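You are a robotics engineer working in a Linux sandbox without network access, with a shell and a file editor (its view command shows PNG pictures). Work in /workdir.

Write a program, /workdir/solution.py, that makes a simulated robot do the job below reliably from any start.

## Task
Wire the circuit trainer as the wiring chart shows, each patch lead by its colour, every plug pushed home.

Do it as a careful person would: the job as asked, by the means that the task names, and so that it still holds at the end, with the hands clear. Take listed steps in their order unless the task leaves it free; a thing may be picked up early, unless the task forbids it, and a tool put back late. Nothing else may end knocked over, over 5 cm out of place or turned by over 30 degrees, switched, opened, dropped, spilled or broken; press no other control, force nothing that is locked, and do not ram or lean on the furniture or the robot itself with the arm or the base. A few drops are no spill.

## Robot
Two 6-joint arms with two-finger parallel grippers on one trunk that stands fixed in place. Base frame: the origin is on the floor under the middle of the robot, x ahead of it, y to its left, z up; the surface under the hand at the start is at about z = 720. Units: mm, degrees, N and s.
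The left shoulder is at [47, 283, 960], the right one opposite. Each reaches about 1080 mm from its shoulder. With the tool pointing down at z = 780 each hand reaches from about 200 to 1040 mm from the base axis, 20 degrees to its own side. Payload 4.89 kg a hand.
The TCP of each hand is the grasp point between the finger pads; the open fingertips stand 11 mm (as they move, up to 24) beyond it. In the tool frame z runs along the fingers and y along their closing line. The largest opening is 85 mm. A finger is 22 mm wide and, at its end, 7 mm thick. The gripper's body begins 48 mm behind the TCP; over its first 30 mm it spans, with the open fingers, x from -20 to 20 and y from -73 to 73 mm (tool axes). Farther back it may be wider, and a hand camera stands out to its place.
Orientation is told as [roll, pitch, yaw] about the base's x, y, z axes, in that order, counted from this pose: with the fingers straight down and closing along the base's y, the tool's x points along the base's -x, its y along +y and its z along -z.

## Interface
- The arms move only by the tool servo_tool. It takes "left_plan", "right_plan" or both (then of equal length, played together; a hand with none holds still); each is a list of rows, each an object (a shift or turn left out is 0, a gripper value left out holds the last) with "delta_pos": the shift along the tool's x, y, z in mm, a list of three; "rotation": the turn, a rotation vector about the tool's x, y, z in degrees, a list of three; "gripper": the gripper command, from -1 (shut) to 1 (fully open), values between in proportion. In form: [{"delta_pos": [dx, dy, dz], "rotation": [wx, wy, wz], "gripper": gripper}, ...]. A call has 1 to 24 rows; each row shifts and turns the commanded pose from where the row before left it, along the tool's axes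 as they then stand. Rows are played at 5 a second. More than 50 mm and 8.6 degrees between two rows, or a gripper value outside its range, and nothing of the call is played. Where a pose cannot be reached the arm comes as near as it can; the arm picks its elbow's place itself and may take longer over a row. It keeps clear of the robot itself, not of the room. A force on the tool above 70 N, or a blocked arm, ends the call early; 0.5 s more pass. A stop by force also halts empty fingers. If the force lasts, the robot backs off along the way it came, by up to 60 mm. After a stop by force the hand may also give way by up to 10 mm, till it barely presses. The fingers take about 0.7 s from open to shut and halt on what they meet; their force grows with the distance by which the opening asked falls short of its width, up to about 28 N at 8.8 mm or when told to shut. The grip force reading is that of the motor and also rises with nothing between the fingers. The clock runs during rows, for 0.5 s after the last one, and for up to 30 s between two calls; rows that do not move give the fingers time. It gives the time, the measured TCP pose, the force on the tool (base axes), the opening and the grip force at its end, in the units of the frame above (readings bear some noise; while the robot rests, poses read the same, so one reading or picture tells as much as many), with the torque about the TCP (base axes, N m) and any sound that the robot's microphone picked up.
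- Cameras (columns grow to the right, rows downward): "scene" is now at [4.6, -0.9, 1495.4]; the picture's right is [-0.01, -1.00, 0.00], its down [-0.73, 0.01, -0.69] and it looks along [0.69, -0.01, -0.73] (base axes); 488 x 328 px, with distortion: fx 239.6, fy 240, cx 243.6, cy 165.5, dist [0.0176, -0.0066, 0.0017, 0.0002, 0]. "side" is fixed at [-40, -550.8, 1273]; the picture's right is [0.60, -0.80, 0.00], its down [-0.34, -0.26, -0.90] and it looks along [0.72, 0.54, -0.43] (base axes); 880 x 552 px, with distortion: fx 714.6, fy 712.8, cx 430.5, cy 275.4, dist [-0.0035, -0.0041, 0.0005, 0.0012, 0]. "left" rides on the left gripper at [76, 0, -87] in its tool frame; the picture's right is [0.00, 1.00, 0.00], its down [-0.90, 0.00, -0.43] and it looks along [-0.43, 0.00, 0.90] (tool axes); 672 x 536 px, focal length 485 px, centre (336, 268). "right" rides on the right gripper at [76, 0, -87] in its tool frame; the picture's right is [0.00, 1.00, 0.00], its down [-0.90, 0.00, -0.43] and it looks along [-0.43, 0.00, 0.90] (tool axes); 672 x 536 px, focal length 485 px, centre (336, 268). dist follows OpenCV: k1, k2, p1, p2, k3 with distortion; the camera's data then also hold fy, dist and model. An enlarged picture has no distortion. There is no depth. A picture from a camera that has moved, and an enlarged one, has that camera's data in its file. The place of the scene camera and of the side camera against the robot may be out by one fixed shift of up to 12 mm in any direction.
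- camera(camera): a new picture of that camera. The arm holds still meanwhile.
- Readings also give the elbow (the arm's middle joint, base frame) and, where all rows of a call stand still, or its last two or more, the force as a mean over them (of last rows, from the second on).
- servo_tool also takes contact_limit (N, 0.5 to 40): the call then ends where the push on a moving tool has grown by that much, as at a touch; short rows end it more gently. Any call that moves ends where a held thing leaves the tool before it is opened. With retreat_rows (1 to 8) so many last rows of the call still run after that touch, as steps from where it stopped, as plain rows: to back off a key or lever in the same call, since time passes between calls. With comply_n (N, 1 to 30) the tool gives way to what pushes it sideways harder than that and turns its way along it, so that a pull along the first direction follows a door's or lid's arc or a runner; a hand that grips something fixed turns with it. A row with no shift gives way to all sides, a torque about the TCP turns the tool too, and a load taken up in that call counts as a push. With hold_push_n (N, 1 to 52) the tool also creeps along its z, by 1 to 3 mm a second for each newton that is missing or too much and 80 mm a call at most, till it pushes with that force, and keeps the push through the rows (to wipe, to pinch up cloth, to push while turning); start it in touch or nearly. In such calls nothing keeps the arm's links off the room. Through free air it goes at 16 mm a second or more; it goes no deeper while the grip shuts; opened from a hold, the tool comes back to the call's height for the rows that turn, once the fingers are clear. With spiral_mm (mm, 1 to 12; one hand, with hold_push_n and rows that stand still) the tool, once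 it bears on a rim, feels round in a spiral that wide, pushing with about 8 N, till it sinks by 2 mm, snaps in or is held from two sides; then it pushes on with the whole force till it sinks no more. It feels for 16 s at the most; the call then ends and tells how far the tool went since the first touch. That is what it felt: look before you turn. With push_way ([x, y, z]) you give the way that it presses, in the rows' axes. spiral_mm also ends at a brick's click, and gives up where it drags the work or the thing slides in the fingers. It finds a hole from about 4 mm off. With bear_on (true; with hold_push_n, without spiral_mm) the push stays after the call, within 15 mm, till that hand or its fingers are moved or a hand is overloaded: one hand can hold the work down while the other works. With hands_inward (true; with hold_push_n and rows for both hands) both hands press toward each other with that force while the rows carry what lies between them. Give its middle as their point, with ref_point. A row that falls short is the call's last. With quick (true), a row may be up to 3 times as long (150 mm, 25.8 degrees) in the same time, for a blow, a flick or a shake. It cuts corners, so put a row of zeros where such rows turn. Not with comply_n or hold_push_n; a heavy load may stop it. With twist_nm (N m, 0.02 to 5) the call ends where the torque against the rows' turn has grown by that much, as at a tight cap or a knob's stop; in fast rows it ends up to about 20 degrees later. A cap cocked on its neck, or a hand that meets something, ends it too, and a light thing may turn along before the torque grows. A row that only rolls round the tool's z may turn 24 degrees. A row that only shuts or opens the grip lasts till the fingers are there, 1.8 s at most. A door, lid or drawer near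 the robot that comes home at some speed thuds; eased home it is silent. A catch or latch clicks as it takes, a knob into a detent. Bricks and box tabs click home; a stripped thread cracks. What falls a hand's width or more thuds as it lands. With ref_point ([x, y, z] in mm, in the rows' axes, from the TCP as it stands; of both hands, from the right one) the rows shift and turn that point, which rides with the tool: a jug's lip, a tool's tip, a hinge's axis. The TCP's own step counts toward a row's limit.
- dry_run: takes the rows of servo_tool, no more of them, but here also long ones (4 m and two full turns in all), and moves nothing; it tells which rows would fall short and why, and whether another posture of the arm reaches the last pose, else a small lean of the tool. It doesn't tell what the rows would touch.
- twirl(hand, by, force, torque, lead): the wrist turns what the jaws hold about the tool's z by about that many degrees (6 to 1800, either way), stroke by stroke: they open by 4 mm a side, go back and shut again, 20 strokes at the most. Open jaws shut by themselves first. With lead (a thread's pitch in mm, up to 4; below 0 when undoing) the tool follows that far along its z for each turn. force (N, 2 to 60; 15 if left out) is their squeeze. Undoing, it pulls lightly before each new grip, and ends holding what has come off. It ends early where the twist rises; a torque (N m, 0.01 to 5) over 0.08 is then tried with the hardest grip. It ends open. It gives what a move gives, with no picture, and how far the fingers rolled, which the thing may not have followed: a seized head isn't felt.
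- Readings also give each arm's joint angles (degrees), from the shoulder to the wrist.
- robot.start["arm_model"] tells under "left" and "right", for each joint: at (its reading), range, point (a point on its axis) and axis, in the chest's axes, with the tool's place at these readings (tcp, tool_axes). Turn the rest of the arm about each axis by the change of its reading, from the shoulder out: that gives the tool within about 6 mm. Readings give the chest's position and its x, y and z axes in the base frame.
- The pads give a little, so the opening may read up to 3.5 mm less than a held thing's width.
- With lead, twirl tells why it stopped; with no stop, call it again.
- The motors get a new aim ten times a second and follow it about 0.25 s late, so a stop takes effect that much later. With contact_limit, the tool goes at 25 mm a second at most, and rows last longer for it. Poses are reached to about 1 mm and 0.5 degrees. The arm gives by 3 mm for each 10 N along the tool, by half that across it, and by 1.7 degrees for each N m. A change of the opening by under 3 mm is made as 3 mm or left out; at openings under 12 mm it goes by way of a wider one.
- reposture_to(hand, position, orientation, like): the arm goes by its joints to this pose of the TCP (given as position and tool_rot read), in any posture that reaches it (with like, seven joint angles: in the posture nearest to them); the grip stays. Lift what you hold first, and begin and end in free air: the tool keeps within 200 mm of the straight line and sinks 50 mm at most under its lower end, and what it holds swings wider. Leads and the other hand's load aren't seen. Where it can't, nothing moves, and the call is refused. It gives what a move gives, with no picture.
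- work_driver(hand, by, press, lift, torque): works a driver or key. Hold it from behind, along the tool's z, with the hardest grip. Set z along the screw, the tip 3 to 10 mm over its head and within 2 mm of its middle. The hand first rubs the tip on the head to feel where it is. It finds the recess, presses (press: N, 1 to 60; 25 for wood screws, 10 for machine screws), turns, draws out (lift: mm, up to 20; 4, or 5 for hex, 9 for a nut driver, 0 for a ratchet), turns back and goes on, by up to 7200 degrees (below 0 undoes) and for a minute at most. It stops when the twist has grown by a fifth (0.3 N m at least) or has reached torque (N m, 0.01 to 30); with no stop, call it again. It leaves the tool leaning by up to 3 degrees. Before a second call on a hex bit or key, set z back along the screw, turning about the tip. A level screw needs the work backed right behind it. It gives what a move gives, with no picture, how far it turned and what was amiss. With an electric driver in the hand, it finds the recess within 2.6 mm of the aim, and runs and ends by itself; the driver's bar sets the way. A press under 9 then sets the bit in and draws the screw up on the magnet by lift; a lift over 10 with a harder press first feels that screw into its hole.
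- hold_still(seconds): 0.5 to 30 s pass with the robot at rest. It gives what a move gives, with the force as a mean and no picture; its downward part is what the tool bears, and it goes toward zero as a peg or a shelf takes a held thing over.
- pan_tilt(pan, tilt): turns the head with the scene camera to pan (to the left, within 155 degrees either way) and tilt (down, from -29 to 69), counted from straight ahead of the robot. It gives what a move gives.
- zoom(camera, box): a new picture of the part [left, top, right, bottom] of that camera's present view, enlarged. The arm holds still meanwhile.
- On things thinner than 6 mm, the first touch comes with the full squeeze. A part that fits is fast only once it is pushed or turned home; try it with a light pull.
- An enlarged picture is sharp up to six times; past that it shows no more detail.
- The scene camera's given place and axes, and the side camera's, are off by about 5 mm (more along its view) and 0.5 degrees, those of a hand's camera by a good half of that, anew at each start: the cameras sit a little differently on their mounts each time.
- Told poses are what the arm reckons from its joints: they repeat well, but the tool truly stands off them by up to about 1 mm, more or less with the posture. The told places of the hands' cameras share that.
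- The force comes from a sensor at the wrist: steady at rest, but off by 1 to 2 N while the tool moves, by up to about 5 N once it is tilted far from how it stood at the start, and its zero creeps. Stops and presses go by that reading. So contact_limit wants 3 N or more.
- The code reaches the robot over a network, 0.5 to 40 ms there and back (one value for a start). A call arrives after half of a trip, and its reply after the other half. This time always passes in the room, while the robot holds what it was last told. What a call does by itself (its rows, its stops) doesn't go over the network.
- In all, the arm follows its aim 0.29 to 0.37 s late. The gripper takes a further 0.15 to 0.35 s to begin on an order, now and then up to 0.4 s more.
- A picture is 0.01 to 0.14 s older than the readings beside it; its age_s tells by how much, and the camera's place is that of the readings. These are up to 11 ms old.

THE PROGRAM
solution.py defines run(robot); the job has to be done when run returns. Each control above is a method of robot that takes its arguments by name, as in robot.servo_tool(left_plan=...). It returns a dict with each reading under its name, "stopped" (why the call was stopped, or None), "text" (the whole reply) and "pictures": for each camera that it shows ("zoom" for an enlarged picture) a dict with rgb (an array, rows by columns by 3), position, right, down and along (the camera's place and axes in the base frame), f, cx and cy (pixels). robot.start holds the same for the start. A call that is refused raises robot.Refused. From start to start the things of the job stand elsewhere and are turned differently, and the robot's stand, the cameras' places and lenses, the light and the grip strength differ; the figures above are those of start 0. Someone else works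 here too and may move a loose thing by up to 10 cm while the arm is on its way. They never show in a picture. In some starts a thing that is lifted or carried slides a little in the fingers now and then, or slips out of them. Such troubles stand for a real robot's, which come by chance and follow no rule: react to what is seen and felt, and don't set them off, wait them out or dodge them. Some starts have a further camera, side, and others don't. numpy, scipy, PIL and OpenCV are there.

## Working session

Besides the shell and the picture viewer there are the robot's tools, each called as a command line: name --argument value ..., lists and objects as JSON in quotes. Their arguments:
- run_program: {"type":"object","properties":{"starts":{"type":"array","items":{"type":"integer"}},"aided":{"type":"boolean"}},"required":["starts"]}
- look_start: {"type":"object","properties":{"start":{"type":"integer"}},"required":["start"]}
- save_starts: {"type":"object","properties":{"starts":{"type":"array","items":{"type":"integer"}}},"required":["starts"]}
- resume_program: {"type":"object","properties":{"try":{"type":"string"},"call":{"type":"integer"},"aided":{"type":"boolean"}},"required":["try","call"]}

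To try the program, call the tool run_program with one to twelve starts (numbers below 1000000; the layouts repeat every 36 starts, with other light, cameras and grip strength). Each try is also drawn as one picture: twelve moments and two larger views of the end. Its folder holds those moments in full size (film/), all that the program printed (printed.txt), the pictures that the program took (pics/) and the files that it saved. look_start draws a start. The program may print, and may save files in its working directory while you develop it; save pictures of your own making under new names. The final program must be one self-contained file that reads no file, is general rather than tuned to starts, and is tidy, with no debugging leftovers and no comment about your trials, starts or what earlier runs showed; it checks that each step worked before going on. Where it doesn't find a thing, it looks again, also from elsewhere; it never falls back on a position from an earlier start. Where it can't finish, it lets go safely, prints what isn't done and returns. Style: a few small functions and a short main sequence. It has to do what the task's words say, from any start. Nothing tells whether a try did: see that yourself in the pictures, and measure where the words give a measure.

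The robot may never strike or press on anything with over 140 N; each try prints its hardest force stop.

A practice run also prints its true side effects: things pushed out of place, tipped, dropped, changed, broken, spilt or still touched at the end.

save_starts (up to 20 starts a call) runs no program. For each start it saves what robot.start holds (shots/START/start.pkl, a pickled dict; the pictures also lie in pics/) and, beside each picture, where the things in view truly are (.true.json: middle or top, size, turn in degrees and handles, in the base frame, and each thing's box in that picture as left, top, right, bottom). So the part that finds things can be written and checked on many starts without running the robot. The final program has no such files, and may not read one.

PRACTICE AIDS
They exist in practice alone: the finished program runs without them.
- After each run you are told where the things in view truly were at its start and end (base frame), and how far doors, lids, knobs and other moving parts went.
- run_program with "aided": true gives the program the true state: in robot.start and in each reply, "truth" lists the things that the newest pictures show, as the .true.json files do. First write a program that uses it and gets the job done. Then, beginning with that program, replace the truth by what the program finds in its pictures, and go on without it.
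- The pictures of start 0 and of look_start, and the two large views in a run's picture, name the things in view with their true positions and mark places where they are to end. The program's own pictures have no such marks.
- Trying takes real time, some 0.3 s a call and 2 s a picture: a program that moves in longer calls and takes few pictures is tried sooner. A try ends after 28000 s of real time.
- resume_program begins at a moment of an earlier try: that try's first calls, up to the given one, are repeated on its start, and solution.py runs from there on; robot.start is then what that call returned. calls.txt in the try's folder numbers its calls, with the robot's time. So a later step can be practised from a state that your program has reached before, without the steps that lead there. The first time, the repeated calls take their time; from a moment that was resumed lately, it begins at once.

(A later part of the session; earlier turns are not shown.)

View /workdir/dev/a.png

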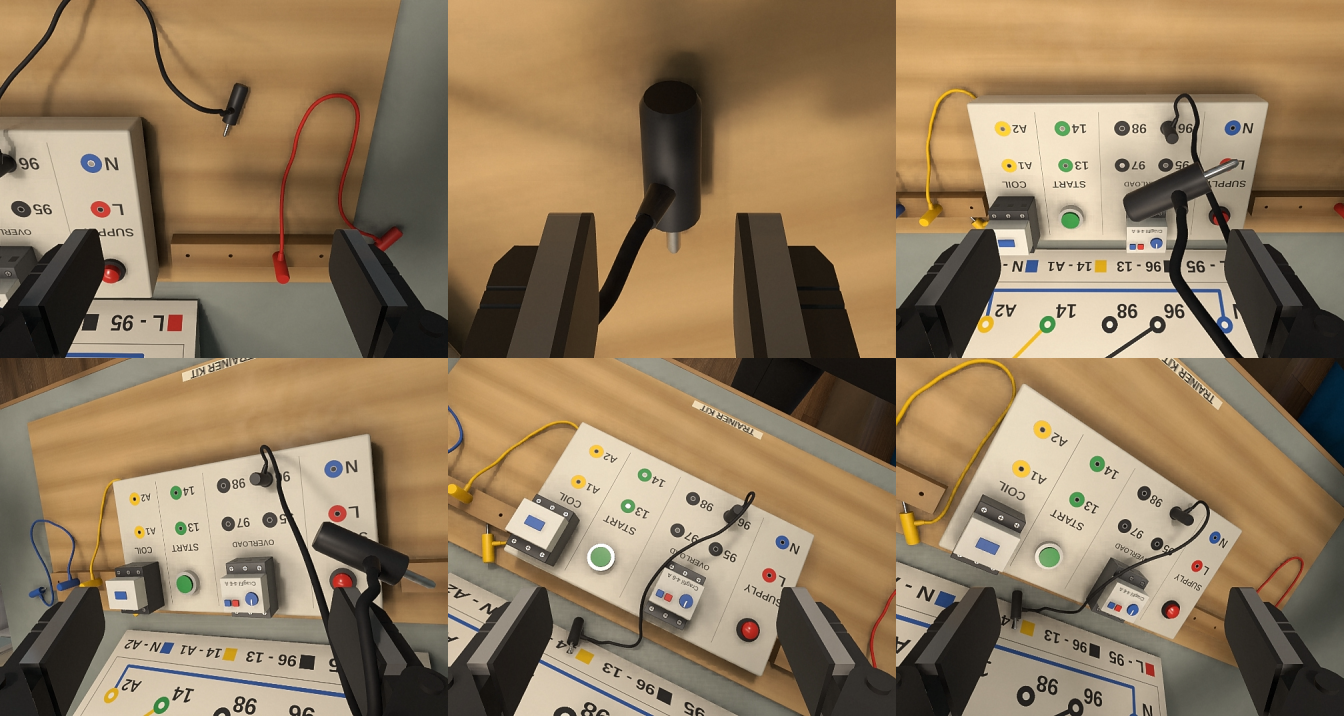

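```bash
cd /workdir; wc -l src/*; cat src/a_base.py src/b_hand.py
```

```text
  288 src/a_base.py
  125 src/b_hand.py
  171 src/c_view.py
  281 src/d_plug.py
  176 src/e_plan.py
  139 src/f_work.py
  238 src/g_job.py
 1418 total
"""Wires the circuit trainer as its wiring chart shows.

The hand cameras are calibrated on the trainer's sockets and the chart is read. Then, plug by
plug: find it from several views, take it so that it can be stood upright, set its pin into
the socket and press it home from above. A plug that lies too awkwardly for that is first
drawn into the open by its cord. Lengths are in mm, angles in degrees, forces in N.
"""
from collections import Counter, namedtuple
from functools import lru_cache
from itertools import combinations, product

import cv2
import numpy as np
from scipy import ndimage
from scipy.optimize import least_squares
from scipy.sparse.csgraph import dijkstra
from scipy.spatial import ConvexHull, cKDTree
from scipy.spatial.transform import Rotation

UP = np.array([0.0, 0.0, 1.0])
SIDE = {"left": 1, "right": -1}

# The kit's frame: origin in the middle of the panel's face, x towards the devices, y to the left.
TERMINALS = ("L", "95", "97", "13", "A1", "N", "96", "98", "14", "A2")
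TERMINAL_INKS = ("red", "black", "black", "green", "yellow", "blue", "black", "black", "green", "yellow")
SOCKETS = np.array([[x, y, 0.0] for x in (-18, -62) for y in (125, 55, 5, -60, -125)])
SOCKET_RADIUS = 8.5
TABLE_Z, PANEL_HEIGHT = 720.0, 53.0
KIT_BOXES = np.array([
    [[-900, -1200, -90], [900, 1200, -53]],  # table
    [[-220, -370, -90], [110, 370, -44]],    # board
    [[40, 175, -90], [70, 355, -26]],        # racks
    [[40, -355, -90], [70, -175, -26]],
    [[-90, -160, -90], [90, 160, 0]],        # trainer
    [[21, 8, -9], [80, 59, 53]],             # relay
    [[21, -151, -9], [82, -99, 53]],         # contactor
    [[37, 112, -9], [63, 138, 17]],          # lamp
    [[34, -76, -9], [66, -42, 18]]], float)  # start button
BOARD_Z = KIT_BOXES[1, 1, 2]
SURROUNDINGS = np.array([
    [[125, -1200, 600], [900, 1200, 1200]],          # wall shelves
    [[415, -1200, -90], [900, 1200, 1200]]], float)  # wall

# The chart's frame: origin in the middle of the card's lower edge, x into the card, z up along it.
CHART_RINGS = np.array([[0.0, y, z] for z in (194, 105) for y in (151, 62, -3, -85, -168)])
CHART_BOX = np.array([[-3.0, -213, -10], [40, 213, 305]])
CHART_LEAN = 30.0
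COLOURS = ("red", "black", "yellow", "blue")

# A plug, measured from the middle of its body along its axis; the cord leaves sideways by a boot.
PLUG_RADIUS, PLUG_HALF, PIN_LENGTH = 6.5, 17.0, 14.0
BOOT_AT, BOOT_END, CORD_RADIUS = 7.0, 17.0, 1.8

# The hand, in the tool's frame.
PAD_HALF, PAD_END = 11.0, 24.4
CAMERA_AT = np.array([76.0, 0.0, -87.0])
CAMERA_AXES = np.array([[0.0, -0.9033, -0.429], [1.0, 0.0, 0.0], [0.0, -0.429, 0.9033]])
TOOL_DOWN = np.diag([-1.0, 1.0, -1.0])
GUARD = 12.0          # the push at which a careful move stops
CARRY_HEIGHT = 115.0  # of the hand over the panel

# Where a survey looks from: the camera's lean towards the robot and towards its own side.
VIEWPOINTS = ((27, 0), (6, 25), (-13, 0), (6, -25), (0, 0), (30, -28), (30, 28), (42, 0), (15, 12), (15, -12))
FURTHER_VIEWPOINTS = ((30, 28), (0, 0), (-18, 22), (30, -28), (-18, -22), (0, 40), (42, 0), (0, -40), (-28, 0))


class Trouble(Exception):
    """A step did not work."""


# ---------------------------------------------------------------- geometry

def unit(v):
    v = np.asarray(v, float)
    return v / np.maximum(np.linalg.norm(v, axis=-1, keepdims=True), 1e-9)


def dot(a, b):
    return np.sum(a * b, axis=-1)


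def norm(v):
    return np.linalg.norm(v, axis=-1)


def between(a, b):
    return np.degrees(np.arctan2(norm(np.cross(a, b)), dot(a, b)))


def wrap(angle):
    return (angle + 180.0) % 360.0 - 180.0


def turn(vector):
    return Rotation.from_rotvec(vector, degrees=True).as_matrix()


def spin(angle):
    return turn(np.multiply.outer(angle, UP))


def square_to(v, axis):
    return unit(v - axis * dot(v, axis)[..., None])


def swing(a, b, most=180.0):
    """The shortest turn that takes direction a to direction b, or only so much of it."""
    return turn(unit(np.cross(a, b)) * np.minimum(between(a, b), most)[..., None])


def around(axis, count):
    """Evenly spread directions square to an axis."""
    first = square_to(np.eye(3)[np.argmin(np.abs(axis))], axis)
    angle = np.linspace(0, 2 * np.pi, count, endpoint=False)[:, None]
    return first * np.cos(angle) + np.cross(axis, first) * np.sin(angle)


def grid(*ranges):
    return np.stack(np.meshgrid(*ranges, indexing="ij"), -1).reshape(-1, len(ranges))


def box_distance(points, box):
    over = np.abs(points - box.mean(0).astype(points.dtype)) - ((box[1] - box[0]) / 2).astype(points.dtype)
    x, y, z = np.moveaxis(over, -1, 0)
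    outside = np.sqrt(np.maximum(x, 0) ** 2 + np.maximum(y, 0) ** 2 + np.maximum(z, 0) ** 2)
    return outside + np.minimum(np.maximum(np.maximum(x, y), z), 0)


class Pose(namedtuple("Pose", "p R")):
    """A place and its axes, or a stack of them."""

    def world(self, points):
        return self.p[..., None, :] + np.asarray(points, float) @ np.swapaxes(self.R, -1, -2)

    def point(self, point):
        return self.p + self.R @ np.asarray(point, float)

    def local(self, points):
        return (points - self.p[..., None, :]) @ self.R

    def shifted(self, by):
        return Pose(self.p + by, self.R)

    def back(self, by):
        return Pose(self.p - by * self.R[..., 2], self.R)

    def pick(self, index):
        return Pose(self.p[index], self.R[index])


def stack(poses):
    return Pose(np.concatenate([pose.p.reshape(-1, 3) for pose in poses]),
                np.concatenate([pose.R.reshape(-1, 3, 3) for pose in poses]))


def stretch(start, goal, step, laps=0):
    """Poses on the straight way to a goal; the tool rolls the short way, or by so many laps more."""
    swung = Rotation.from_matrix(swing(start.R[:, 2], goal.R[:, 2])).as_rotvec(degrees=True)
    rest = (turn(swung) @ start.R).T @ goal.R
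    roll = np.degrees(np.arctan2(rest[1, 0], rest[0, 0])) + 360 * laps
    count = int(max(1, np.ceil(norm(goal.p - start.p) / step), np.ceil(np.hypot(norm(swung), roll) / 8)))
    share = np.arange(1, count + 1) / count
    return Pose(start.p + np.outer(share, goal.p - start.p), turn(np.outer(share, swung)) @ start.R @ spin(share * roll))


def halved(path):
    """The poses of a path after its first, and those half-way between them."""
    turns = Rotation.from_matrix(path.R[1:] @ np.swapaxes(path.R[:-1], 1, 2)).as_rotvec(degrees=True)
    return stack([path.pick(slice(1, None)), Pose((path.p[1:] + path.p[:-1]) / 2, turn(turns / 2) @ path.R[:-1])])


def remounted(camera, mount):
    return Pose(camera.point(mount[:3]), camera.R @ turn(mount[3:]))


# ---------------------------------------------------------------- the arm and what it must keep clear of

class Arm:
    """Closed-form kinematics of one arm, in the posture that it starts in."""

    def __init__(self, start, side):
        model, used = start["arm_model"][side], [0, 1, 3, 4, 5, 6]
        chest = np.array(start["chest position"])
        point, axis = np.array(model["point"])[used] + chest, np.array(model["axis"])[used]
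        tool = Pose(np.array(model["tcp"]) + chest, np.array(model["tool_axes"]).T)
        self.base, across = point[0], axis[1]
        self.hand_length = (tool.p - point[4]) @ tool.R[:, 2]
        wrist = tool.point([0, 0, -self.hand_length])
        links = np.array([point[2] - point[1], point[3] - point[2], wrist - point[4]])
        self.upper, self.fore, self.link = norm(np.cross(links, across))
        self.offset = (wrist - self.base) @ across
        self.sign = np.sign([axis[0, 2], 1, axis[2] @ across, axis[3] @ across,
                             axis[4] @ np.cross(across, UP), axis[5] @ tool.R[:, 2]])
        self.range = np.array(model["range"])[used]
        self.zero = np.array(model["at"])[used] - self.sign * self.angles(stack([tool]))[0][0]

    def angles(self, poses):
        tool = poses.R[..., 2]
        wrist = poses.p - self.hand_length * tool
        x, y, _ = (wrist - self.base).T
        heading = np.arctan2(y, x) - np.arcsin(np.clip(self.offset / np.hypot(x, y), -1, 1))
        out = np.stack([np.cos(heading), np.sin(heading), 0 * heading], -1)
        across = np.cross(UP, out)
        link = unit(np.cross(tool, across))
        knuckle = wrist - self.link * link
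        u, w = dot(knuckle - self.base, out), knuckle[:, 2] - self.base[2]
        bend = np.arccos(np.clip((u * u + w * w - self.upper ** 2 - self.fore ** 2) / (2 * self.upper * self.fore), -1, 1))
        lift = np.arctan2(u, w) - np.arctan2(self.fore * np.sin(bend), self.upper + self.fore * np.cos(bend))
        nod = np.arctan2(dot(link, out), link[:, 2]) - lift - bend
        sway = -np.arccos(np.clip(dot(tool, across), -1, 1))
        roll = np.arctan2(dot(link, poses.R[..., 1]), -dot(link, poses.R[..., 0]))
        spine = [wrist + 110 * tool, wrist + 55 * tool, wrist, wrist + 15 * link, knuckle,
                 knuckle - self.offset / 2 * across, knuckle - self.offset * across]
        return np.degrees(np.stack([heading, lift, bend, nod, sway, roll], -1)), np.stack(spine, 1)

    def solve(self, poses):
        """Joint angles, their least margin to a limit or a singular posture, and points along the wrist."""
        angles, spine = self.angles(poses)
        middle = self.range.mean(1)
        joints = middle + wrap(self.zero + self.sign * angles - middle)
        to_limit = np.minimum(joints - self.range[:, 0], self.range[:, 1] - joints).min(1)
        to_singular = np.minimum(71 - np.abs(angles[:, 2] - 86), 68 - np.abs(angles[:, 4] + 90))
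        return joints, np.minimum(to_limit, to_singular), spine


def hand_boxes(opening):
    """The hand as boxes in the tool's frame, each with the spacing at which it is probed."""
    gap = opening / 2
    end = PAD_END - 57 + np.sqrt(57 ** 2 - (gap - 6.5) ** 2)
    half = [([-PAD_HALF, gap, end - 14], [PAD_HALF, gap + 7, end], 4),
            ([-PAD_HALF, gap, end - 38], [PAD_HALF, gap + 7, end - 14], 12),
            ([-8, gap + 7, end - 38], [8, gap + 13, end - 6], 6),
            ([-15, gap, end - 70], [15, gap + 33, end - 40], 17),
            ([-21, 0, -95], [21, 64 + gap / 3, -52], 25)]
    mirrored = [([a[0], -b[1], a[2]], [b[0], -a[1], b[2]], spacing) for a, b, spacing in half]
    body = [([-58, -19, -130], [100, 19, -80], 25), ([-34, -38, -150], [34, 38, -92], 30)]
    return [(np.array([a, b], float), spacing) for a, b, spacing in half + mirrored + body]


@lru_cache
def hand_points(opening):
    points = []
    for box, spacing in hand_boxes(opening):
        filled = grid(*[np.linspace(a, b, int(np.ceil((b - a) / spacing)) + 1) for a, b in box.T])
        points.append(filled[box_distance(filled, box) > -0.01])
    return np.concatenate(points)


def hand_distance(poses, opening, points):
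    """For each pose and each point, how near the hand comes to the point."""
    local = poses.local(points).astype(np.float32)
    return np.min([box_distance(local, box) for box, _ in hand_boxes(opening)], 0)


class Room:
    """Where the kit and the chart stand, and which sockets hold a plug."""

    def __init__(self, kit, chart):
        self.kit, self.chart, self.plugged = kit, chart, set()

    def socket(self, name):
        return self.kit.point(SOCKETS[TERMINALS.index(name)])

    def kit_distance(self, points, boxes=KIT_BOXES):
        local = self.kit.local(points).astype(np.float32)
        return np.min([box_distance(local, box) for box in boxes], 0)

    def over(self, point):
        """The place just over the kit's surface at a point's x and y."""
        x, y, _ = self.kit.local(point[None])[0]
        return self.kit.point([x, y, 10 + max(b[2] for a, b in KIT_BOXES if a[0] < x < b[0] and a[1] < y < b[1])])

    def chart_distance(self, points):
        return box_distance(self.chart.local(points), CHART_BOX)

    def distance(self, points):
        """How far points are from all that must not be hit, with some play at the sides."""
        plugs = [SOCKETS[TERMINALS.index(name)] + [[-6, -6, 0], [6, 6, 2 * PLUG_HALF]] for name in self.plugged]
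        boxes = np.array([*KIT_BOXES, *SURROUNDINGS, *plugs]) + [[-0.7, -0.7, 0], [0.7, 0.7, 0]]
        return np.minimum(self.kit_distance(points, boxes), self.chart_distance(points) - 2)

    def clearance(self, arm, poses, probes):
        """For each pose, the gap between these things and the arm with its probes; -99 where it is out of reach."""
        _, margin, spine = arm.solve(poses)
        wrist = np.minimum(self.distance(spine) - [45, 48, 65, 65, 70, 60, 70], norm(spine[..., :2]) - 240).min(1)
        gap = np.where(margin > 3, wrist, -99.0)
        gap[gap > 0] = np.minimum(gap[gap > 0], self.distance(poses.pick(gap > 0).world(probes)).min(1))
        return gap


class Hand:
    """Moves one hand and takes its pictures."""

    def __init__(self, robot, side):
        self.robot, self.side, self.arm = robot, side, Arm(robot.start, side)
        self.reply, self.opening, self.load = robot.start, 85.0, np.zeros((0, 3))
        self.mount, self.white, self.kit = np.zeros(6), np.ones(3), None
        self.aim, self.rest = self.pose, Pose(np.array([400.0, 520.0 * SIDE[side], 1060.0]), TOOL_DOWN)

    @property
    def pose(self):
        turned = Rotation.from_euler("xyz", self.reply[self.side + "_tool_rot"], degrees=True).as_matrix()
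        return Pose(np.array(self.reply[self.side + "_position"], float), turned @ TOOL_DOWN)

    @property
    def force(self):
        return np.array(self.reply[self.side + "_force"], float)

    @property
    def width(self):
        return self.reply[self.side + "_width"]

    @property
    def holds(self):
        return len(self.load) > 0 and self.width > 1

    @property
    def probes(self):
        """Points on the hand and on what it holds, in the tool's frame."""
        return np.concatenate([hand_points(max(self.opening, 13.0)), self.load])

    def play(self, rows, **options):
        """Plays rows; tells why they were stopped, or None."""
        for first in range(0, len(rows), 24):
            self.reply = self.robot.servo_tool(**{self.side + "_plan": rows[first:first + 24]}, **options)
            if self.reply["stopped"]:
                self.aim = self.pose
                return self.reply["stopped"]
        return None

    def follow(self, path, rest=0, **options):
        before = stack([self.aim, path.pick(slice(-1))])
        shifts = np.einsum("nji,nj->ni", before.R, path.p - before.p)
        turns = Rotation.from_matrix(np.swapaxes(before.R, 1, 2) @ path.R).as_rotvec(degrees=True)
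        self.aim = path.pick(-1)
        rows = [{"delta_pos": s.tolist(), "rotation": t.tolist()} for s, t in zip(shifts, turns)]
        return self.play(rows + [{}] * rest, **options)

    def move(self, goal, step=40.0, **options):
        return self.follow(stretch(self.aim, goal, step), **options)

    def carefully(self, goal, step, limit=GUARD):
        stopped = self.move(goal, step, contact_limit=limit)
        if stopped:
            raise Trouble("the %s hand was %s" % (self.side, stopped))

    def grip(self, opening):
        self.load = self.load[:0]
        if opening != self.opening:
            self.opening = opening
            self.play([{"gripper": opening / 42.5 - 1}])

    def route(self, room, goal, start=None, above=0.0, probes=None, margin=10.0):
        """A clear path to the goal, or None: straight, or up, across (at least that high) and down."""
        start, probes = start or self.aim, self.probes if probes is None else probes
        margin = min(margin, max(room.clearance(self.arm, stack([start, goal]), probes).min(), 1) - 1)
        for lift, laps in product((0, 40, 100, 200), (0, 1, -1)):
            top = max(start.p[2], goal.p[2], above) + lift
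            a, b = (pose.shifted(UP * (top - pose.p[2]) * (lift + above > 0)) for pose in (start, goal))
            legs = [stretch(start, a, 45), stretch(a, b, 45, laps), stretch(b, goal, 45)]
            path = stack([leg for leg, needed in zip(legs, (norm(a.p - start.p), 1, norm(b.p - goal.p))) if needed])
            if np.abs(np.diff(self.arm.solve(stack([start, path]))[0], axis=0)).max() < 40:
                if room.clearance(self.arm, halved(stack([start, path])), probes).min() > margin:
                    return path
        return None

    def go(self, room, goal, above=0.0, **options):
        path = self.route(room, goal, above=above)
        if path is None:
            raise Trouble("no clear way for the %s hand" % self.side)
        stopped = self.follow(path, **options)
        if stopped or norm(self.pose.p - goal.p) > 8:
            self.aim = self.pose
            raise Trouble("the %s hand did not arrive (%s)" % (self.side, stopped or "out of reach"))

    def park(self, room):
        if norm(self.aim.p - self.rest.p) > 5:
            self.go(room, self.rest)

    def picture(self):
        return View(self.robot.camera(camera=self.side)["pictures"][self.side], self)

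    def close_up(self, point, size):
        """An enlarged picture, that many mm wide, of a point in view."""
        camera = remounted(Pose(self.pose.point(CAMERA_AT), self.pose.R @ CAMERA_AXES), self.mount)
        lens, (x, y, z) = self.robot.start["pictures"][self.side], camera.local(point[None])[0]
        half, extent = lens["f"] * size / z / 2, np.array(lens["rgb"].shape[1::-1])
        middle = np.clip(lens["f"] * np.array([x, y]) / z + [lens["cx"], lens["cy"]], half, extent - half)
        box = np.r_[middle - half, middle + half].round().astype(int).tolist()
        return View(self.robot.zoom(camera=self.side, box=box)["pictures"]["zoom"], self)

    def look(self, room, target, lean, distance, yaws=(0, -25, 25, -50, 50)):
        """A picture of the target from that far, leaning by (towards the robot, to the left) degrees, or None."""
        along = turn([-lean[1], -lean[0], 0]) @ -UP
        if room.kit_distance(target - np.outer(np.arange(20, 200, 5), along)).min() < 0:
            return None
        for extra, yaw in product((0, -30, 40, 90), yaws):
            level = spin(yaw * SIDE[self.side]) @ TOOL_DOWN
            axes = swing(level @ CAMERA_AXES[:, 2], along) @ level
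            goal = Pose(target - along * (distance + extra) - axes @ CAMERA_AT, axes)
            if room.clearance(self.arm, stack([goal]), self.probes)[0] > 25 and self.route(room, goal):
                self.go(room, goal, rest=1)
                return self.picture()
        return None

    def survey(self, room, target, distance=310, count=4, viewpoints=VIEWPOINTS):
        """Pictures of a place from several sides."""
        self.grip(85.0)
        views, target = [], room.over(target)
        for back, aside in viewpoints:
            view = len(views) < count and self.look(room, target, (back, aside * SIDE[self.side]), distance)
            views += [view] if view else []
        return views
```

```bash
cd /workdir; cat src/c_view.py src/d_plug.py
```

```text
# ---------------------------------------------------------------- pictures, the panel and the chart

class View:
    """A picture and the pinhole camera that took it."""

    def __init__(self, picture, hand=None):
        self.rgb, self.f = np.asarray(picture["rgb"], np.float32), picture["f"]
        self.centre = np.array([picture["cx"], picture["cy"]]) - 0.5
        self.told = Pose(np.array(picture["position"]), np.stack([picture[k] for k in ("right", "down", "along")], 1))
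        self.side, self.white, self.opening = (hand.side, hand.white, hand.width) if hand else (None, np.ones(3), None)
        self.camera, self.maps = remounted(self.told, hand.mount) if hand else self.told, {}

    @property
    def tool(self):
        axes = self.told.R @ CAMERA_AXES.T
        return Pose(self.told.p - axes @ CAMERA_AT, axes)

    def project(self, points):
        local = (points - self.camera.p) @ self.camera.R
        return self.f * local[..., :2] / np.maximum(local[..., 2:], 1) + self.centre

    def scale(self, points):
        """Pixels to the mm at these points."""
        return self.f / np.maximum((points - self.camera.p) @ self.camera.R[:, 2], 1)

    def sample(self, image, points, outside=0.0, order=1):
        pixels = self.project(points)
        return ndimage.map_coordinates(image, [pixels[..., 1], pixels[..., 0]], order=order, cval=outside)


def inks(rgb, window):
    """How much each pixel looks like each printing ink, judged against the white near it."""
    size = (int(window) | 1,) * 2
    white = cv2.blur(cv2.dilate(cv2.blur(rgb, (3, 3)), np.ones(size, np.uint8)), size)
    r, g, b = np.moveaxis(rgb / (white + 5), -1, 0)
    found = {"red": (r - np.maximum(g, b)) / 0.45, "blue": (b - np.maximum(r, g)) / 0.2,
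             "green": (g - np.maximum(r, b)) / 0.15, "yellow": np.minimum((g - b) / 0.35, (r - b) / 0.45)}
    found["black"] = (0.85 - np.maximum(np.maximum(r, g), b)) / 0.4 - np.maximum(found["blue"], 0)
    return {ink: np.clip(amount, 0, 1) for ink, amount in found.items()}


def standing_at(places, height, lean=0.0):
    """Poses from rows of x, y and yaw."""
    places = np.asarray(places, float)
    return Pose(np.concatenate([places[..., :2], np.full_like(places[..., :1], height)], -1),
                spin(places[..., 2]) @ turn([0, lean, 0]))


def find_marks(view, marks, height, lean, middle, reach):
    """The x, y and yaw at which the ten coloured terminal marks best fit the picture, and how well."""
    scale = view.scale(standing_at(middle, height, lean).point(marks.mean(0)))
    maps, best, quality = inks(view.rgb, 36 * scale), np.array(middle, float), 0.0
    weights = np.array([0.4 if ink == "black" else 1.0 for ink in TERMINAL_INKS])
    for span, step in ((reach, (7, 7, 3)), ((12, 12, 5), (1, 1, 0.5))):
        places = best + grid(*[np.arange(-s, s + 0.1, d) for s, d in zip(span, step)])
        points = standing_at(places, height, lean).world(marks)
        spots = {ink: cv2.GaussianBlur(m, (0, 0), 6 * scale) - cv2.GaussianBlur(m, (0, 0), 16 * scale) for ink, m in maps.items()}
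        found = np.stack([view.sample(spots[ink], points[:, i]) for i, ink in enumerate(TERMINAL_INKS)], 1)
        score = np.sqrt(np.clip(found, 0, 0.5)) @ weights / weights.sum()
        best, quality = places[np.argmax(score)], score.max()
    return best, quality


def socket_centre(view, guess):
    """Where the rim of a socket's disc puts its centre on the panel, or None if too little of it shows."""
    dimmest, rays, centre = view.rgb.min(2), around(UP, 48), guess.copy()
    for span in (4.5, 3.0, 1.5):
        radii = SOCKET_RADIUS + np.arange(-span, span, 0.1)
        profile = view.sample(dimmest, centre + rays[:, None] * radii[:, None], np.nan)
        rise = np.nan_to_num(profile[:, 8:] - profile[:, :-8])
        peak = np.maximum(rise - rise.max(1, keepdims=True) / 2, 0)
        seen = rise.max(1) > 8
        if seen.sum() < 26:
            return None
        rim = (peak[seen] @ radii[4:-4]) / peak[seen].sum(1)
        fit = least_squares(lambda x: rim - rays[seen, :2] @ x[:2] - x[2], [0, 0, SOCKET_RADIUS], loss="cauchy", f_scale=0.3)
        centre[:2] += fit.x[:2]
    return centre if np.sum(np.abs(fit.fun) < 0.35) >= 26 and abs(fit.x[2] - SOCKET_RADIUS) < 0.9 else None


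def seen_sockets(view, kit):
    centres = [socket_centre(view, guess) for guess in kit.world(SOCKETS)]
    return [(index, centre) for index, centre in enumerate(centres) if centre is not None]


def place_of(pose):
    return np.array([pose.p[0], pose.p[1], np.degrees(np.arctan2(-pose.R[0, 1], pose.R[1, 1]))])


def find_panel(view, kit, reach=(35, 35, 6)):
    """The kit's exact pose in a hand's picture and the sockets that show it, or None."""
    place, quality = find_marks(view, SOCKETS, kit.p[2], 0, place_of(kit), reach)
    seen = seen_sockets(view, standing_at(place, kit.p[2]))
    if len(seen) < 4:
        return None
    index, centres = (np.array(column) for column in zip(*seen))
    fit = least_squares(lambda x: (standing_at(x, kit.p[2]).world(SOCKETS[index]) - centres).ravel(), place, loss="soft_l1")
    return standing_at(fit.x, kit.p[2]), index, view.project(centres)


def calibrate(hand, room):
    """Finds how the hand's camera truly sits, what white looks like to it, and the kit's pose."""
    side, sightings = SIDE[hand.side], []
    for lean, distance, yaw in (((20, 0), 330, 0), ((45, 0), 250, 0), ((25, 30 * side), 250, -50),
                                ((5, 10 * side), 230, -100), ((15, -20 * side), 280, 40), ((20, 0), 260, 0)):
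        view = hand.look(room, room.kit.point(SOCKETS.mean(0)), lean, distance, yaws=(yaw, 0.7 * yaw))
        found = view and find_panel(view, room.kit)
        if found:
            room.kit = found[0]
            sightings.append((view, found[1], found[2]))

    def misfit(x):
        sockets = standing_at(x[6:9], x[9]).world(SOCKETS)
        for view, _, _ in sightings:
            view.camera = remounted(view.told, x[:6])
        return np.concatenate([(view.project(sockets[index]) - pixels).ravel() for view, index, pixels in sightings])

    if len(sightings) < 4:
        raise Trouble("the panel was not seen well enough")
    fit = least_squares(misfit, np.r_[hand.mount, place_of(room.kit), room.kit.p[2]], loss="soft_l1")
    if np.percentile(np.abs(fit.fun), 85) > 1.5:
        raise Trouble("the views of the panel disagree")
    hand.mount = fit.x[:6]
    hand.kit = room.kit = standing_at(fit.x[6:9], fit.x[9])
    view, face = sightings[0][0], room.kit.world(grid(np.arange(-80, 0, 5), np.arange(-150, 150, 5), [0]))
    white = np.array([np.median(view.sample(view.rgb[..., c], face)) for c in range(3)])
    hand.white = white / white.mean()


def find_room(robot):
    """The kit and the chart, roughly, as the head camera shows them."""
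    for pan, tilt in ((None, None), (0, 44), (15, 44), (-15, 44), (0, 32)):
        if pan is not None:
            robot.pan_tilt(pan=pan, tilt=tilt)
        view = View(robot.zoom(camera="scene", box=[122, 40, 366, 204])["pictures"]["zoom"])
        kit, kit_quality = find_marks(view, SOCKETS, TABLE_Z + PANEL_HEIGHT, 0, (620, 0, 0), (280, 320, 24))
        chart, chart_quality = find_marks(view, CHART_RINGS, TABLE_Z, CHART_LEAN, kit + (200, 0, 0), (150, 280, 36))
        if min(kit_quality, chart_quality) > 0.45:
            return Room(standing_at(kit, TABLE_Z + PANEL_HEIGHT), standing_at(chart, TABLE_Z, CHART_LEAN))
    raise Trouble("the trainer and its chart were not found")


def drawn_wire(view, chart, ink):
    """The two terminals that a line of this ink joins, straight or by a square detour, or None."""
    best, ends = 20, None
    for (first, a), (second, b) in combinations(zip(TERMINALS, CHART_RINGS), 2):
        for detour in np.r_[0, -60:-20:3, 21:61:3] if a[2] == b[2] else [0]:
            corners = [a, a + detour * UP, b + detour * UP, b]
            line = np.concatenate([np.linspace(p, q, int(norm(q - p) / 2)) for p, q in zip(corners, corners[1:])])
            inked = view.sample(ink, chart.world(line[norm(line[:, None] - CHART_RINGS).min(1) > 12])) > 0.4
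            score = 2 * inked.sum() - 10 * (~inked).sum()
            if score > best:
                best, ends = score, (first, second)
    return ends


def read_chart(hand, room):
    """The pair of terminals for each colour; also settles where the chart stands."""
    for lean in ((48, 10), (40, -15), (55, 25), (35, 0)):
        view = hand.look(room, room.chart.point([0, 0, 165]), (lean[0], lean[1] * SIDE[hand.side]), 480)
        if view is None:
            continue
        place, quality = find_marks(view, CHART_RINGS, TABLE_Z, CHART_LEAN, place_of(room.chart), (49, 49, 9))
        if quality > 0.5:
            room.chart = standing_at(place, TABLE_Z, CHART_LEAN)
            maps = inks(view.rgb, 36 * view.scale(room.chart.point([0, 0, 150])))
            wiring = {colour: drawn_wire(view, room.chart, cv2.dilate(maps[colour], None)) for colour in COLOURS}
            if all(wiring.values()) and len(set(sum(wiring.values(), ()))) == 2 * len(COLOURS):
                return wiring
    raise Trouble("the chart could not be read")

# ---------------------------------------------------------------- finding plugs and cords

class Plug(namedtuple("Plug", "centre pin boot score")):
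    """The middle of a plug's body, the directions of its pin and boot, and how well the pictures showed it."""

    @property
    def tip(self):
        return self.centre + (PLUG_HALF + PIN_LENGTH) * self.pin

    @property
    def spine(self):
        return self.centre + np.outer(np.linspace(-11, 11, 6), self.pin)

    @property
    def boot_line(self):
        return self.centre + BOOT_AT * self.pin + np.outer(np.arange(PLUG_RADIUS, BOOT_END + 1, 2), self.boot)

    @property
    def surface(self):
        rims = [self.centre + end * self.pin + PLUG_RADIUS * around(self.pin, 10) for end in (-PLUG_HALF, 0, PLUG_HALF)]
        return np.concatenate(rims + [[self.tip]])

    def within(self, pose):
        return Plug(pose.local(self.centre[None])[0], self.pin @ pose.R, self.boot @ pose.R, self.score)

    def out_of(self, pose):
        return Plug(pose.point(self.centre), pose.R @ self.pin, pose.R @ self.boot, self.score)


def tint(view, colour):
    """A picture that is high where a lead's colour is."""
    if ("tint", colour) not in view.maps:
        r, g, b = np.moveaxis(cv2.GaussianBlur(view.rgb, (0, 0), 0.7) / view.white.astype(np.float32), -1, 0)
        level = np.maximum(np.maximum(r, g), b) + 12
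        view.maps["tint", colour] = {
            "red": lambda: np.minimum(r - 2 * g + b, r - g) / level / 0.6,
            "blue": lambda: (b - np.maximum(r, g)) / level / 0.42,
            "yellow": lambda: np.minimum(2 * g - r - b, r - b - np.maximum(g - r, 0) * 3) / level / 0.5,
            "black": lambda: -np.log(level - 6) / 0.9}[colour]()
    return view.maps["tint", colour]


def likeness(view, colour, scale):
    """0 to 1: how surely each pixel belongs to a lead of that colour."""
    if ("likeness", colour) not in view.maps:
        amount = tint(view, colour)
        if colour == "black":
            disc = cv2.getStructuringElement(cv2.MORPH_ELLIPSE, (int(30 * scale) | 1,) * 2)
            darker = amount - cv2.morphologyEx(cv2.blur(amount, (3, 3)), cv2.MORPH_OPEN, disc)
            r, g, b = np.moveaxis(cv2.GaussianBlur(view.rgb, (0, 0), 1.0) / view.white.astype(np.float32), -1, 0)
            coloured = np.abs(r - b) / (np.maximum(r, b) + 15)
            amount = darker * np.clip((0.42 - coloured) / 0.2, 0, 1)
        view.maps["likeness", colour] = np.clip((amount - 0.3) / 0.35, 0, 1).astype(np.float32)
    return view.maps["likeness", colour]


def free_depth(view, room):
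    """How deep each pixel sees before it meets the kit: 0 on the fingers, below 0 on the trainer's devices."""
    if "depth" not in view.maps:
        height, width = view.rgb.shape[:2]
        rows, columns = np.arange(0.5, height, 2), np.arange(0.5, width, 2)
        pixels = grid(rows, columns)[:, ::-1]
        rays = np.c_[(pixels - view.centre) / view.f, np.ones(len(pixels))] @ view.camera.R.T @ room.kit.R
        origin, inverse = room.kit.local(view.camera.p[None])[0], (1 / (rays.T + 1e-9)).astype(np.float32)
        depth = np.full(len(pixels), 2000.0, np.float32)
        for index, box in enumerate(KIT_BOXES):
            a, b = (box - origin).astype(np.float32)[:, :, None] * inverse
            enter, leave = np.minimum(a, b).max(0), np.maximum(a, b).min(0)
            depth = np.where((0 < enter) & (enter < np.minimum(leave, np.abs(depth))), enter if index < 5 else -enter, depth)
        depth = cv2.resize(depth.reshape(len(rows), -1), (width, height), interpolation=cv2.INTER_NEAREST)
        for box, _ in hand_boxes(view.opening)[:4] + hand_boxes(view.opening)[5:9]:
            corners = view.project(view.tool.world(grid(*(box + [[-1.5], [1.5]]).T)))
            cv2.fillConvexPoly(depth, cv2.convexHull(np.clip(corners, -5000, 5000).astype(np.int32)), 0)
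        view.maps["depth"] = depth
    return view.maps["depth"]


def visible(view, room, points, plain=True):
    """Which points nothing hides; if plain, only those that are not seen against a device."""
    depth = view.sample(free_depth(view, room), points, order=0)
    return (depth if plain else np.abs(depth)) > view.f / view.scale(points) - 1.5


def outline(view, centre, axis):
    """Points on the outline of a plug's body as this camera sees it, and the outward direction at each."""
    sight = centre - view.camera.p
    depth = square_to(sight, axis)
    across, lean = np.cross(axis, depth), PLUG_RADIUS / max(sight @ depth, 2 * PLUG_RADIUS)
    points, outward = [], []
    for sign in (1, -1):
        rim = sign * across * np.sqrt(1 - lean ** 2) - depth * lean
        along = np.linspace(1.5 - PLUG_HALF, PLUG_HALF - 1.5, 14)[:, None]
        points.append(centre + along * axis + PLUG_RADIUS * rim)
        outward.append(np.tile(rim, (14, 1)))
        end = centre + sign * PLUG_HALF * axis
        shows = (end - view.camera.p) @ axis * sign < 0
        angle = np.radians(np.linspace(-60, 60, 9))[:, None]
        rims = np.sin(angle) * across + np.cos(angle) * depth * (1 if shows else -1)
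        points.append(end + PLUG_RADIUS * rims)
        normals = np.cross(np.cross(axis, rims), points[-1] - view.camera.p)
        outward.append(unit(normals) * np.sign(normals @ axis * sign)[:, None])
    return np.concatenate(points), np.concatenate(outward)


def edge_offsets(view, image, points, outward, span):
    """How far out from each point the picture's value falls most steeply, and by how much it falls."""
    step = 0.5 / view.scale(points.mean(0))
    offsets = np.arange(-span - 3 * step, span + 3.5 * step, step)
    profile = view.sample(image, points[:, None] + outward[:, None] * offsets[:, None], np.nan)
    fall, offsets = np.nan_to_num(profile[:, :-6] - profile[:, 6:]), offsets[3:-3]
    best = np.argmax(fall * (1 - 0.5 * (offsets / span) ** 2), 1)
    strength = fall[np.arange(len(best)), best]
    near = np.abs(np.arange(len(offsets)) - best[:, None]) <= 4
    peak = np.maximum(fall - strength[:, None] / 2, 0) * near + 1e-9
    return peak @ offsets / peak.sum(1), strength


def fit_body(views, room, colour, centre, axis, spans=(5, 4, 3, 2, 1.5), stiffness=0.02):
    """Fits the body's outline to the edges in all views; gives the centre, the axis and the share that fits."""
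    moved = np.zeros(6)
    for span in spans:
        rows, gaps, weights = [], [], []
        for view in views:
            points, outward = outline(view, centre, axis)
            gap, strength = edge_offsets(view, tint(view, colour), points, outward, span)
            seen = visible(view, room, points + 1.5 * outward, False) | visible(view, room, points + 3 * UP, False)
            rows.append(np.c_[outward, np.cross(points - centre, outward) / PLUG_HALF][seen])
            gaps.append(gap[seen])
            weights.append(np.clip(strength[seen] / 0.3, 0, 1))
        rows, gaps, weights, change = np.concatenate(rows), np.concatenate(gaps), np.concatenate(weights), np.zeros(6)
        for tolerance in (span, span / 2, span / 3, span / 4):
            trust = weights / (1 + ((gaps - rows @ change) / tolerance) ** 2) ** 2
            change = np.linalg.solve(rows.T @ (rows * trust[:, None]) + (stiffness + 0.04 * span) * np.eye(6),
                                     rows.T @ (trust * gaps) - stiffness * moved)
        centre, axis, moved = centre + change[:3], turn(np.degrees(change[3:] / PLUG_HALF)) @ axis, moved + change
    return centre, axis, np.sum(weights * (np.abs(gaps - rows @ change) < 0.7)) / max(len(gaps), min(24 * len(views), 70))


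def votes(views, room, images, points):
    """The mean of the pictures over the views that see each point, and how many those are."""
    seen = np.array([visible(view, room, points) for view in views])
    values = np.array([view.sample(image, points) for view, image in zip(views, images)])
    return (values * seen).sum(0) / np.maximum(seen.sum(0), 1), seen.sum(0)


def pin_evidence(views, room, centre, axis):
    """How clearly a thin pin stands out beyond the body in that direction."""
    found, line = [], centre + np.outer(PLUG_HALF + np.arange(2, PIN_LENGTH - 1.5), axis)
    for view in views:
        across = unit(np.cross(axis, centre - view.camera.p))
        strip = line[:, None] + np.outer(np.arange(-3.2, 3.3, 0.4), across)
        rgb = np.log(np.stack([view.sample(view.rgb[..., c], strip, 100) for c in range(3)], -1) + 15)
        seen = visible(view, room, line) & ~behind_body(view, centre, axis, line)
        if seen.sum() >= 4:
            profile = np.median(rgb[seen], 0)
            inner = profile[5:12, None]
            found.append(np.minimum(norm(inner - profile[:2]).min(1), norm(inner - profile[-2:]).min(1)).max())
    return np.mean(np.minimum(found, 0.8)) / 0.8 if found else 0.3


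def behind_body(view, centre, axis, points, margin=0.8):
    """Which points fall on the body in this picture, or within a margin of it."""
    rim, outward = outline(view, centre, axis)
    sides = ConvexHull(view.project(rim + margin * outward)).equations
    return (view.project(points) @ sides[:, :2].T + sides[:, 2]).max(-1) < 0


def boot_evidence(views, room, colour, centre, axis):
    """The likeliest direction of the boot if the pin points that way, and how well it shows."""
    ways = around(axis, 48)
    points = centre + BOOT_AT * axis + ways[:, None] * np.arange(8.5, BOOT_END + 1, 1.5)[:, None]
    total, count = 0.0, 0.0
    for view in views:
        seen = visible(view, room, points) & ~behind_body(view, centre, axis, points)
        image = likeness(view, colour, view.scale(centre))
        total, count = total + (view.sample(image, points) * seen).sum(1), count + seen.sum(1)
    score = (total + 1.0) / (count + 3.0) * (room.kit_distance(points[:, -1]) > -0.5)
    score = ndimage.gaussian_filter1d(score, 0.8, mode="wrap")
    return ways[np.argmax(score)], score.max()


def orient(views, room, colour, centre, axis, score):
    """Tells the pin's end from the top by the pin and by where the boot sits."""
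    choices = []
    for pin in (axis, -axis):
        boot, boot_score = boot_evidence(views, room, colour, centre, pin)
        buried = room.kit_distance(centre[None] + (PLUG_HALF + 9) * pin)[0] < -1.5
        evidence = boot_score + pin_evidence(views, room, centre, pin) - 2 * buried + 6 * (pin[2] < -0.9)
        choices.append((evidence, Plug(centre, pin, boot, score)))
    return max(choices, key=lambda choice: choice[0])[1]


def find_plugs(views, room, colour, middle, reach):
    """The plugs of one colour that the views show within reach of a place, best first."""
    span, ways = np.arange(-reach, reach, 3.5), unit(grid(*[np.arange(-3, 4)] * 2, np.arange(4)))
    ways = np.unique(ways[norm(ways) > 0].round(3), axis=0)
    points = grid(middle[0] + span, middle[1] + span, room.kit.p[2] + np.arange(-46.5, 63, 3.5))
    cores = []
    for view in views:
        scale = view.scale(middle)
        disc = cv2.getStructuringElement(cv2.MORPH_ELLIPSE, (int(6 * scale) | 1,) * 2)
        cores.append(cv2.erode(cv2.GaussianBlur(likeness(view, colour, scale), (0, 0), 1.2 * scale), disc))
    points = points[np.sum([view.sample(core, points, order=0) > 0.3 for view, core in zip(views, cores)], 0) >= 2]
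    points = points[room.distance(points) > 3.5]
    vote, count = votes(views, room, cores, points)
    vote *= np.minimum(count, 3) / 3
    points, vote = points[vote > 0.25], vote[vote > 0.25]
    fits = []
    for _ in range(14):
        if not len(vote) or vote.max() < 0.25:
            break
        seed = points[np.argmax(vote)]
        vote[norm(points - seed) < 11] = 0
        centres = seed + ways[:, None] * np.arange(-12, 13, 3)[:, None]
        lines = centres[:, :, None] + ways[:, None, None] * np.linspace(-13, 13, 7)[:, None]
        filled = (votes(views, room, cores, lines)[0] * (room.kit_distance(lines.reshape(-1, 3)) > 3).reshape(lines.shape[:-1])).mean(2)
        way, shift = np.unravel_index(np.argmax(filled), filled.shape)
        centre, axis, share = fit_body(views, room, colour, centres[way, shift], ways[way])
        body = Plug(centre, axis, None, 0).spine
        vote[cKDTree(body).query(points)[0] < 9 * (share > 0.5)] = 0
        if room.distance(body).min() > 3:
            fits.append(Plug(centre, axis, None, share * np.sqrt(votes(views, room, cores, body)[0].mean())))
    plugs = []
    for fit in sorted(fits, key=lambda fit: -fit.score):
        if fit.score > 0.15 and all(cKDTree(plug.spine).query(fit.spine)[0].min() > 9 for plug in plugs):
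            plugs.append(orient(views, room, colour, fit.centre, fit.pin, fit.score))
    return plugs


def lead_points(views, room, middle, reach, height, without=None, step=2.5):
    """For each colour, the points round a place that the views agree belong to its lead, leaving out one plug."""
    span = np.arange(-reach, reach, step)
    points = grid(middle[0] + span, middle[1] + span, np.arange(TABLE_Z + 1.5, middle[2] + height, step))
    masks = []
    for view in views:
        scale = view.scale(middle)
        disc = cv2.getStructuringElement(cv2.MORPH_ELLIPSE, (int(0.6 * step * scale) | 1,) * 2)
        masks.append(sum(cv2.dilate((likeness(view, colour, scale) > 0.5).astype(np.uint8), disc) << bit
                         for bit, colour in enumerate(COLOURS)))
    points = points[np.sum([view.sample(mask, points, order=0) > 0 for view, mask in zip(views, masks)], 0) >= 3]
    points = points[(room.kit_distance(points) > 1) & (room.chart_distance(points) > 6)]
    hits, misses = np.zeros((len(COLOURS), len(points))), np.zeros(len(points))
    for view, mask in zip(views, masks):
        seen, found = visible(view, room, points), view.sample(mask, points, order=0)
        if without:
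            seen &= ~covered(view, without, points)
        hits += seen & (found >> np.arange(len(COLOURS))[:, None] & 1 > 0)
        misses += seen & (found == 0)
    return {colour: points[(count >= 3) & (misses == 0)] for colour, count in zip(COLOURS, hits)}


def covered(view, plug, points):
    """Which points fall on a plug's body or boot in this picture."""
    boot = cKDTree(view.project(plug.boot_line)).query(view.project(points))[0] < 4.5 * view.scale(plug.centre)
    return boot | behind_body(view, plug.centre, plug.pin, points, 2.0)


def cord_pieces(points):
    """Places on a cord and its direction at each, as rows of six, from the points that belong to its lead."""
    tree, pieces, left = cKDTree(points), [], np.ones(len(points), bool)
    while left.any():
        seed = points[np.argmax(left)]
        left[tree.query_ball_point(seed, 8)] = False
        middle = points[tree.query_ball_point(seed, 6)].mean(0)
        near = points[tree.query_ball_point(middle, 11)]
        if len(near) > 10:
            spread, axes = np.linalg.eigh(np.cov(near.T))
            if spread[0] < 4 and spread[2] > max(20, 2.5 * spread[1]):
                pieces.append(np.r_[(middle + near.mean(0)) / 2, axes[:, 2]])
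    return np.reshape(pieces, (-1, 6))


def standing_plug(views, room, colour, terminal):
    """How well a lead's colour fills the space over a socket, and the plug that fits best there."""
    centre = room.socket(terminal) + PLUG_HALF * UP
    images = [likeness(view, colour, view.scale(centre)) for view in views]
    filled, count = votes(views, room, images, centre + np.outer(np.arange(0, 15, 2), UP))
    fits = [fit_body(views, room, colour, centre + lift * UP, -UP, (3, 2, 1.5, 1), 0.3) for lift in (0, 5, 10)]
    centre, pin, share = max(fits, key=lambda fit: fit[2])
    return filled.mean() if count.mean() > 1.5 else np.nan, Plug(centre, pin, None, share)
```

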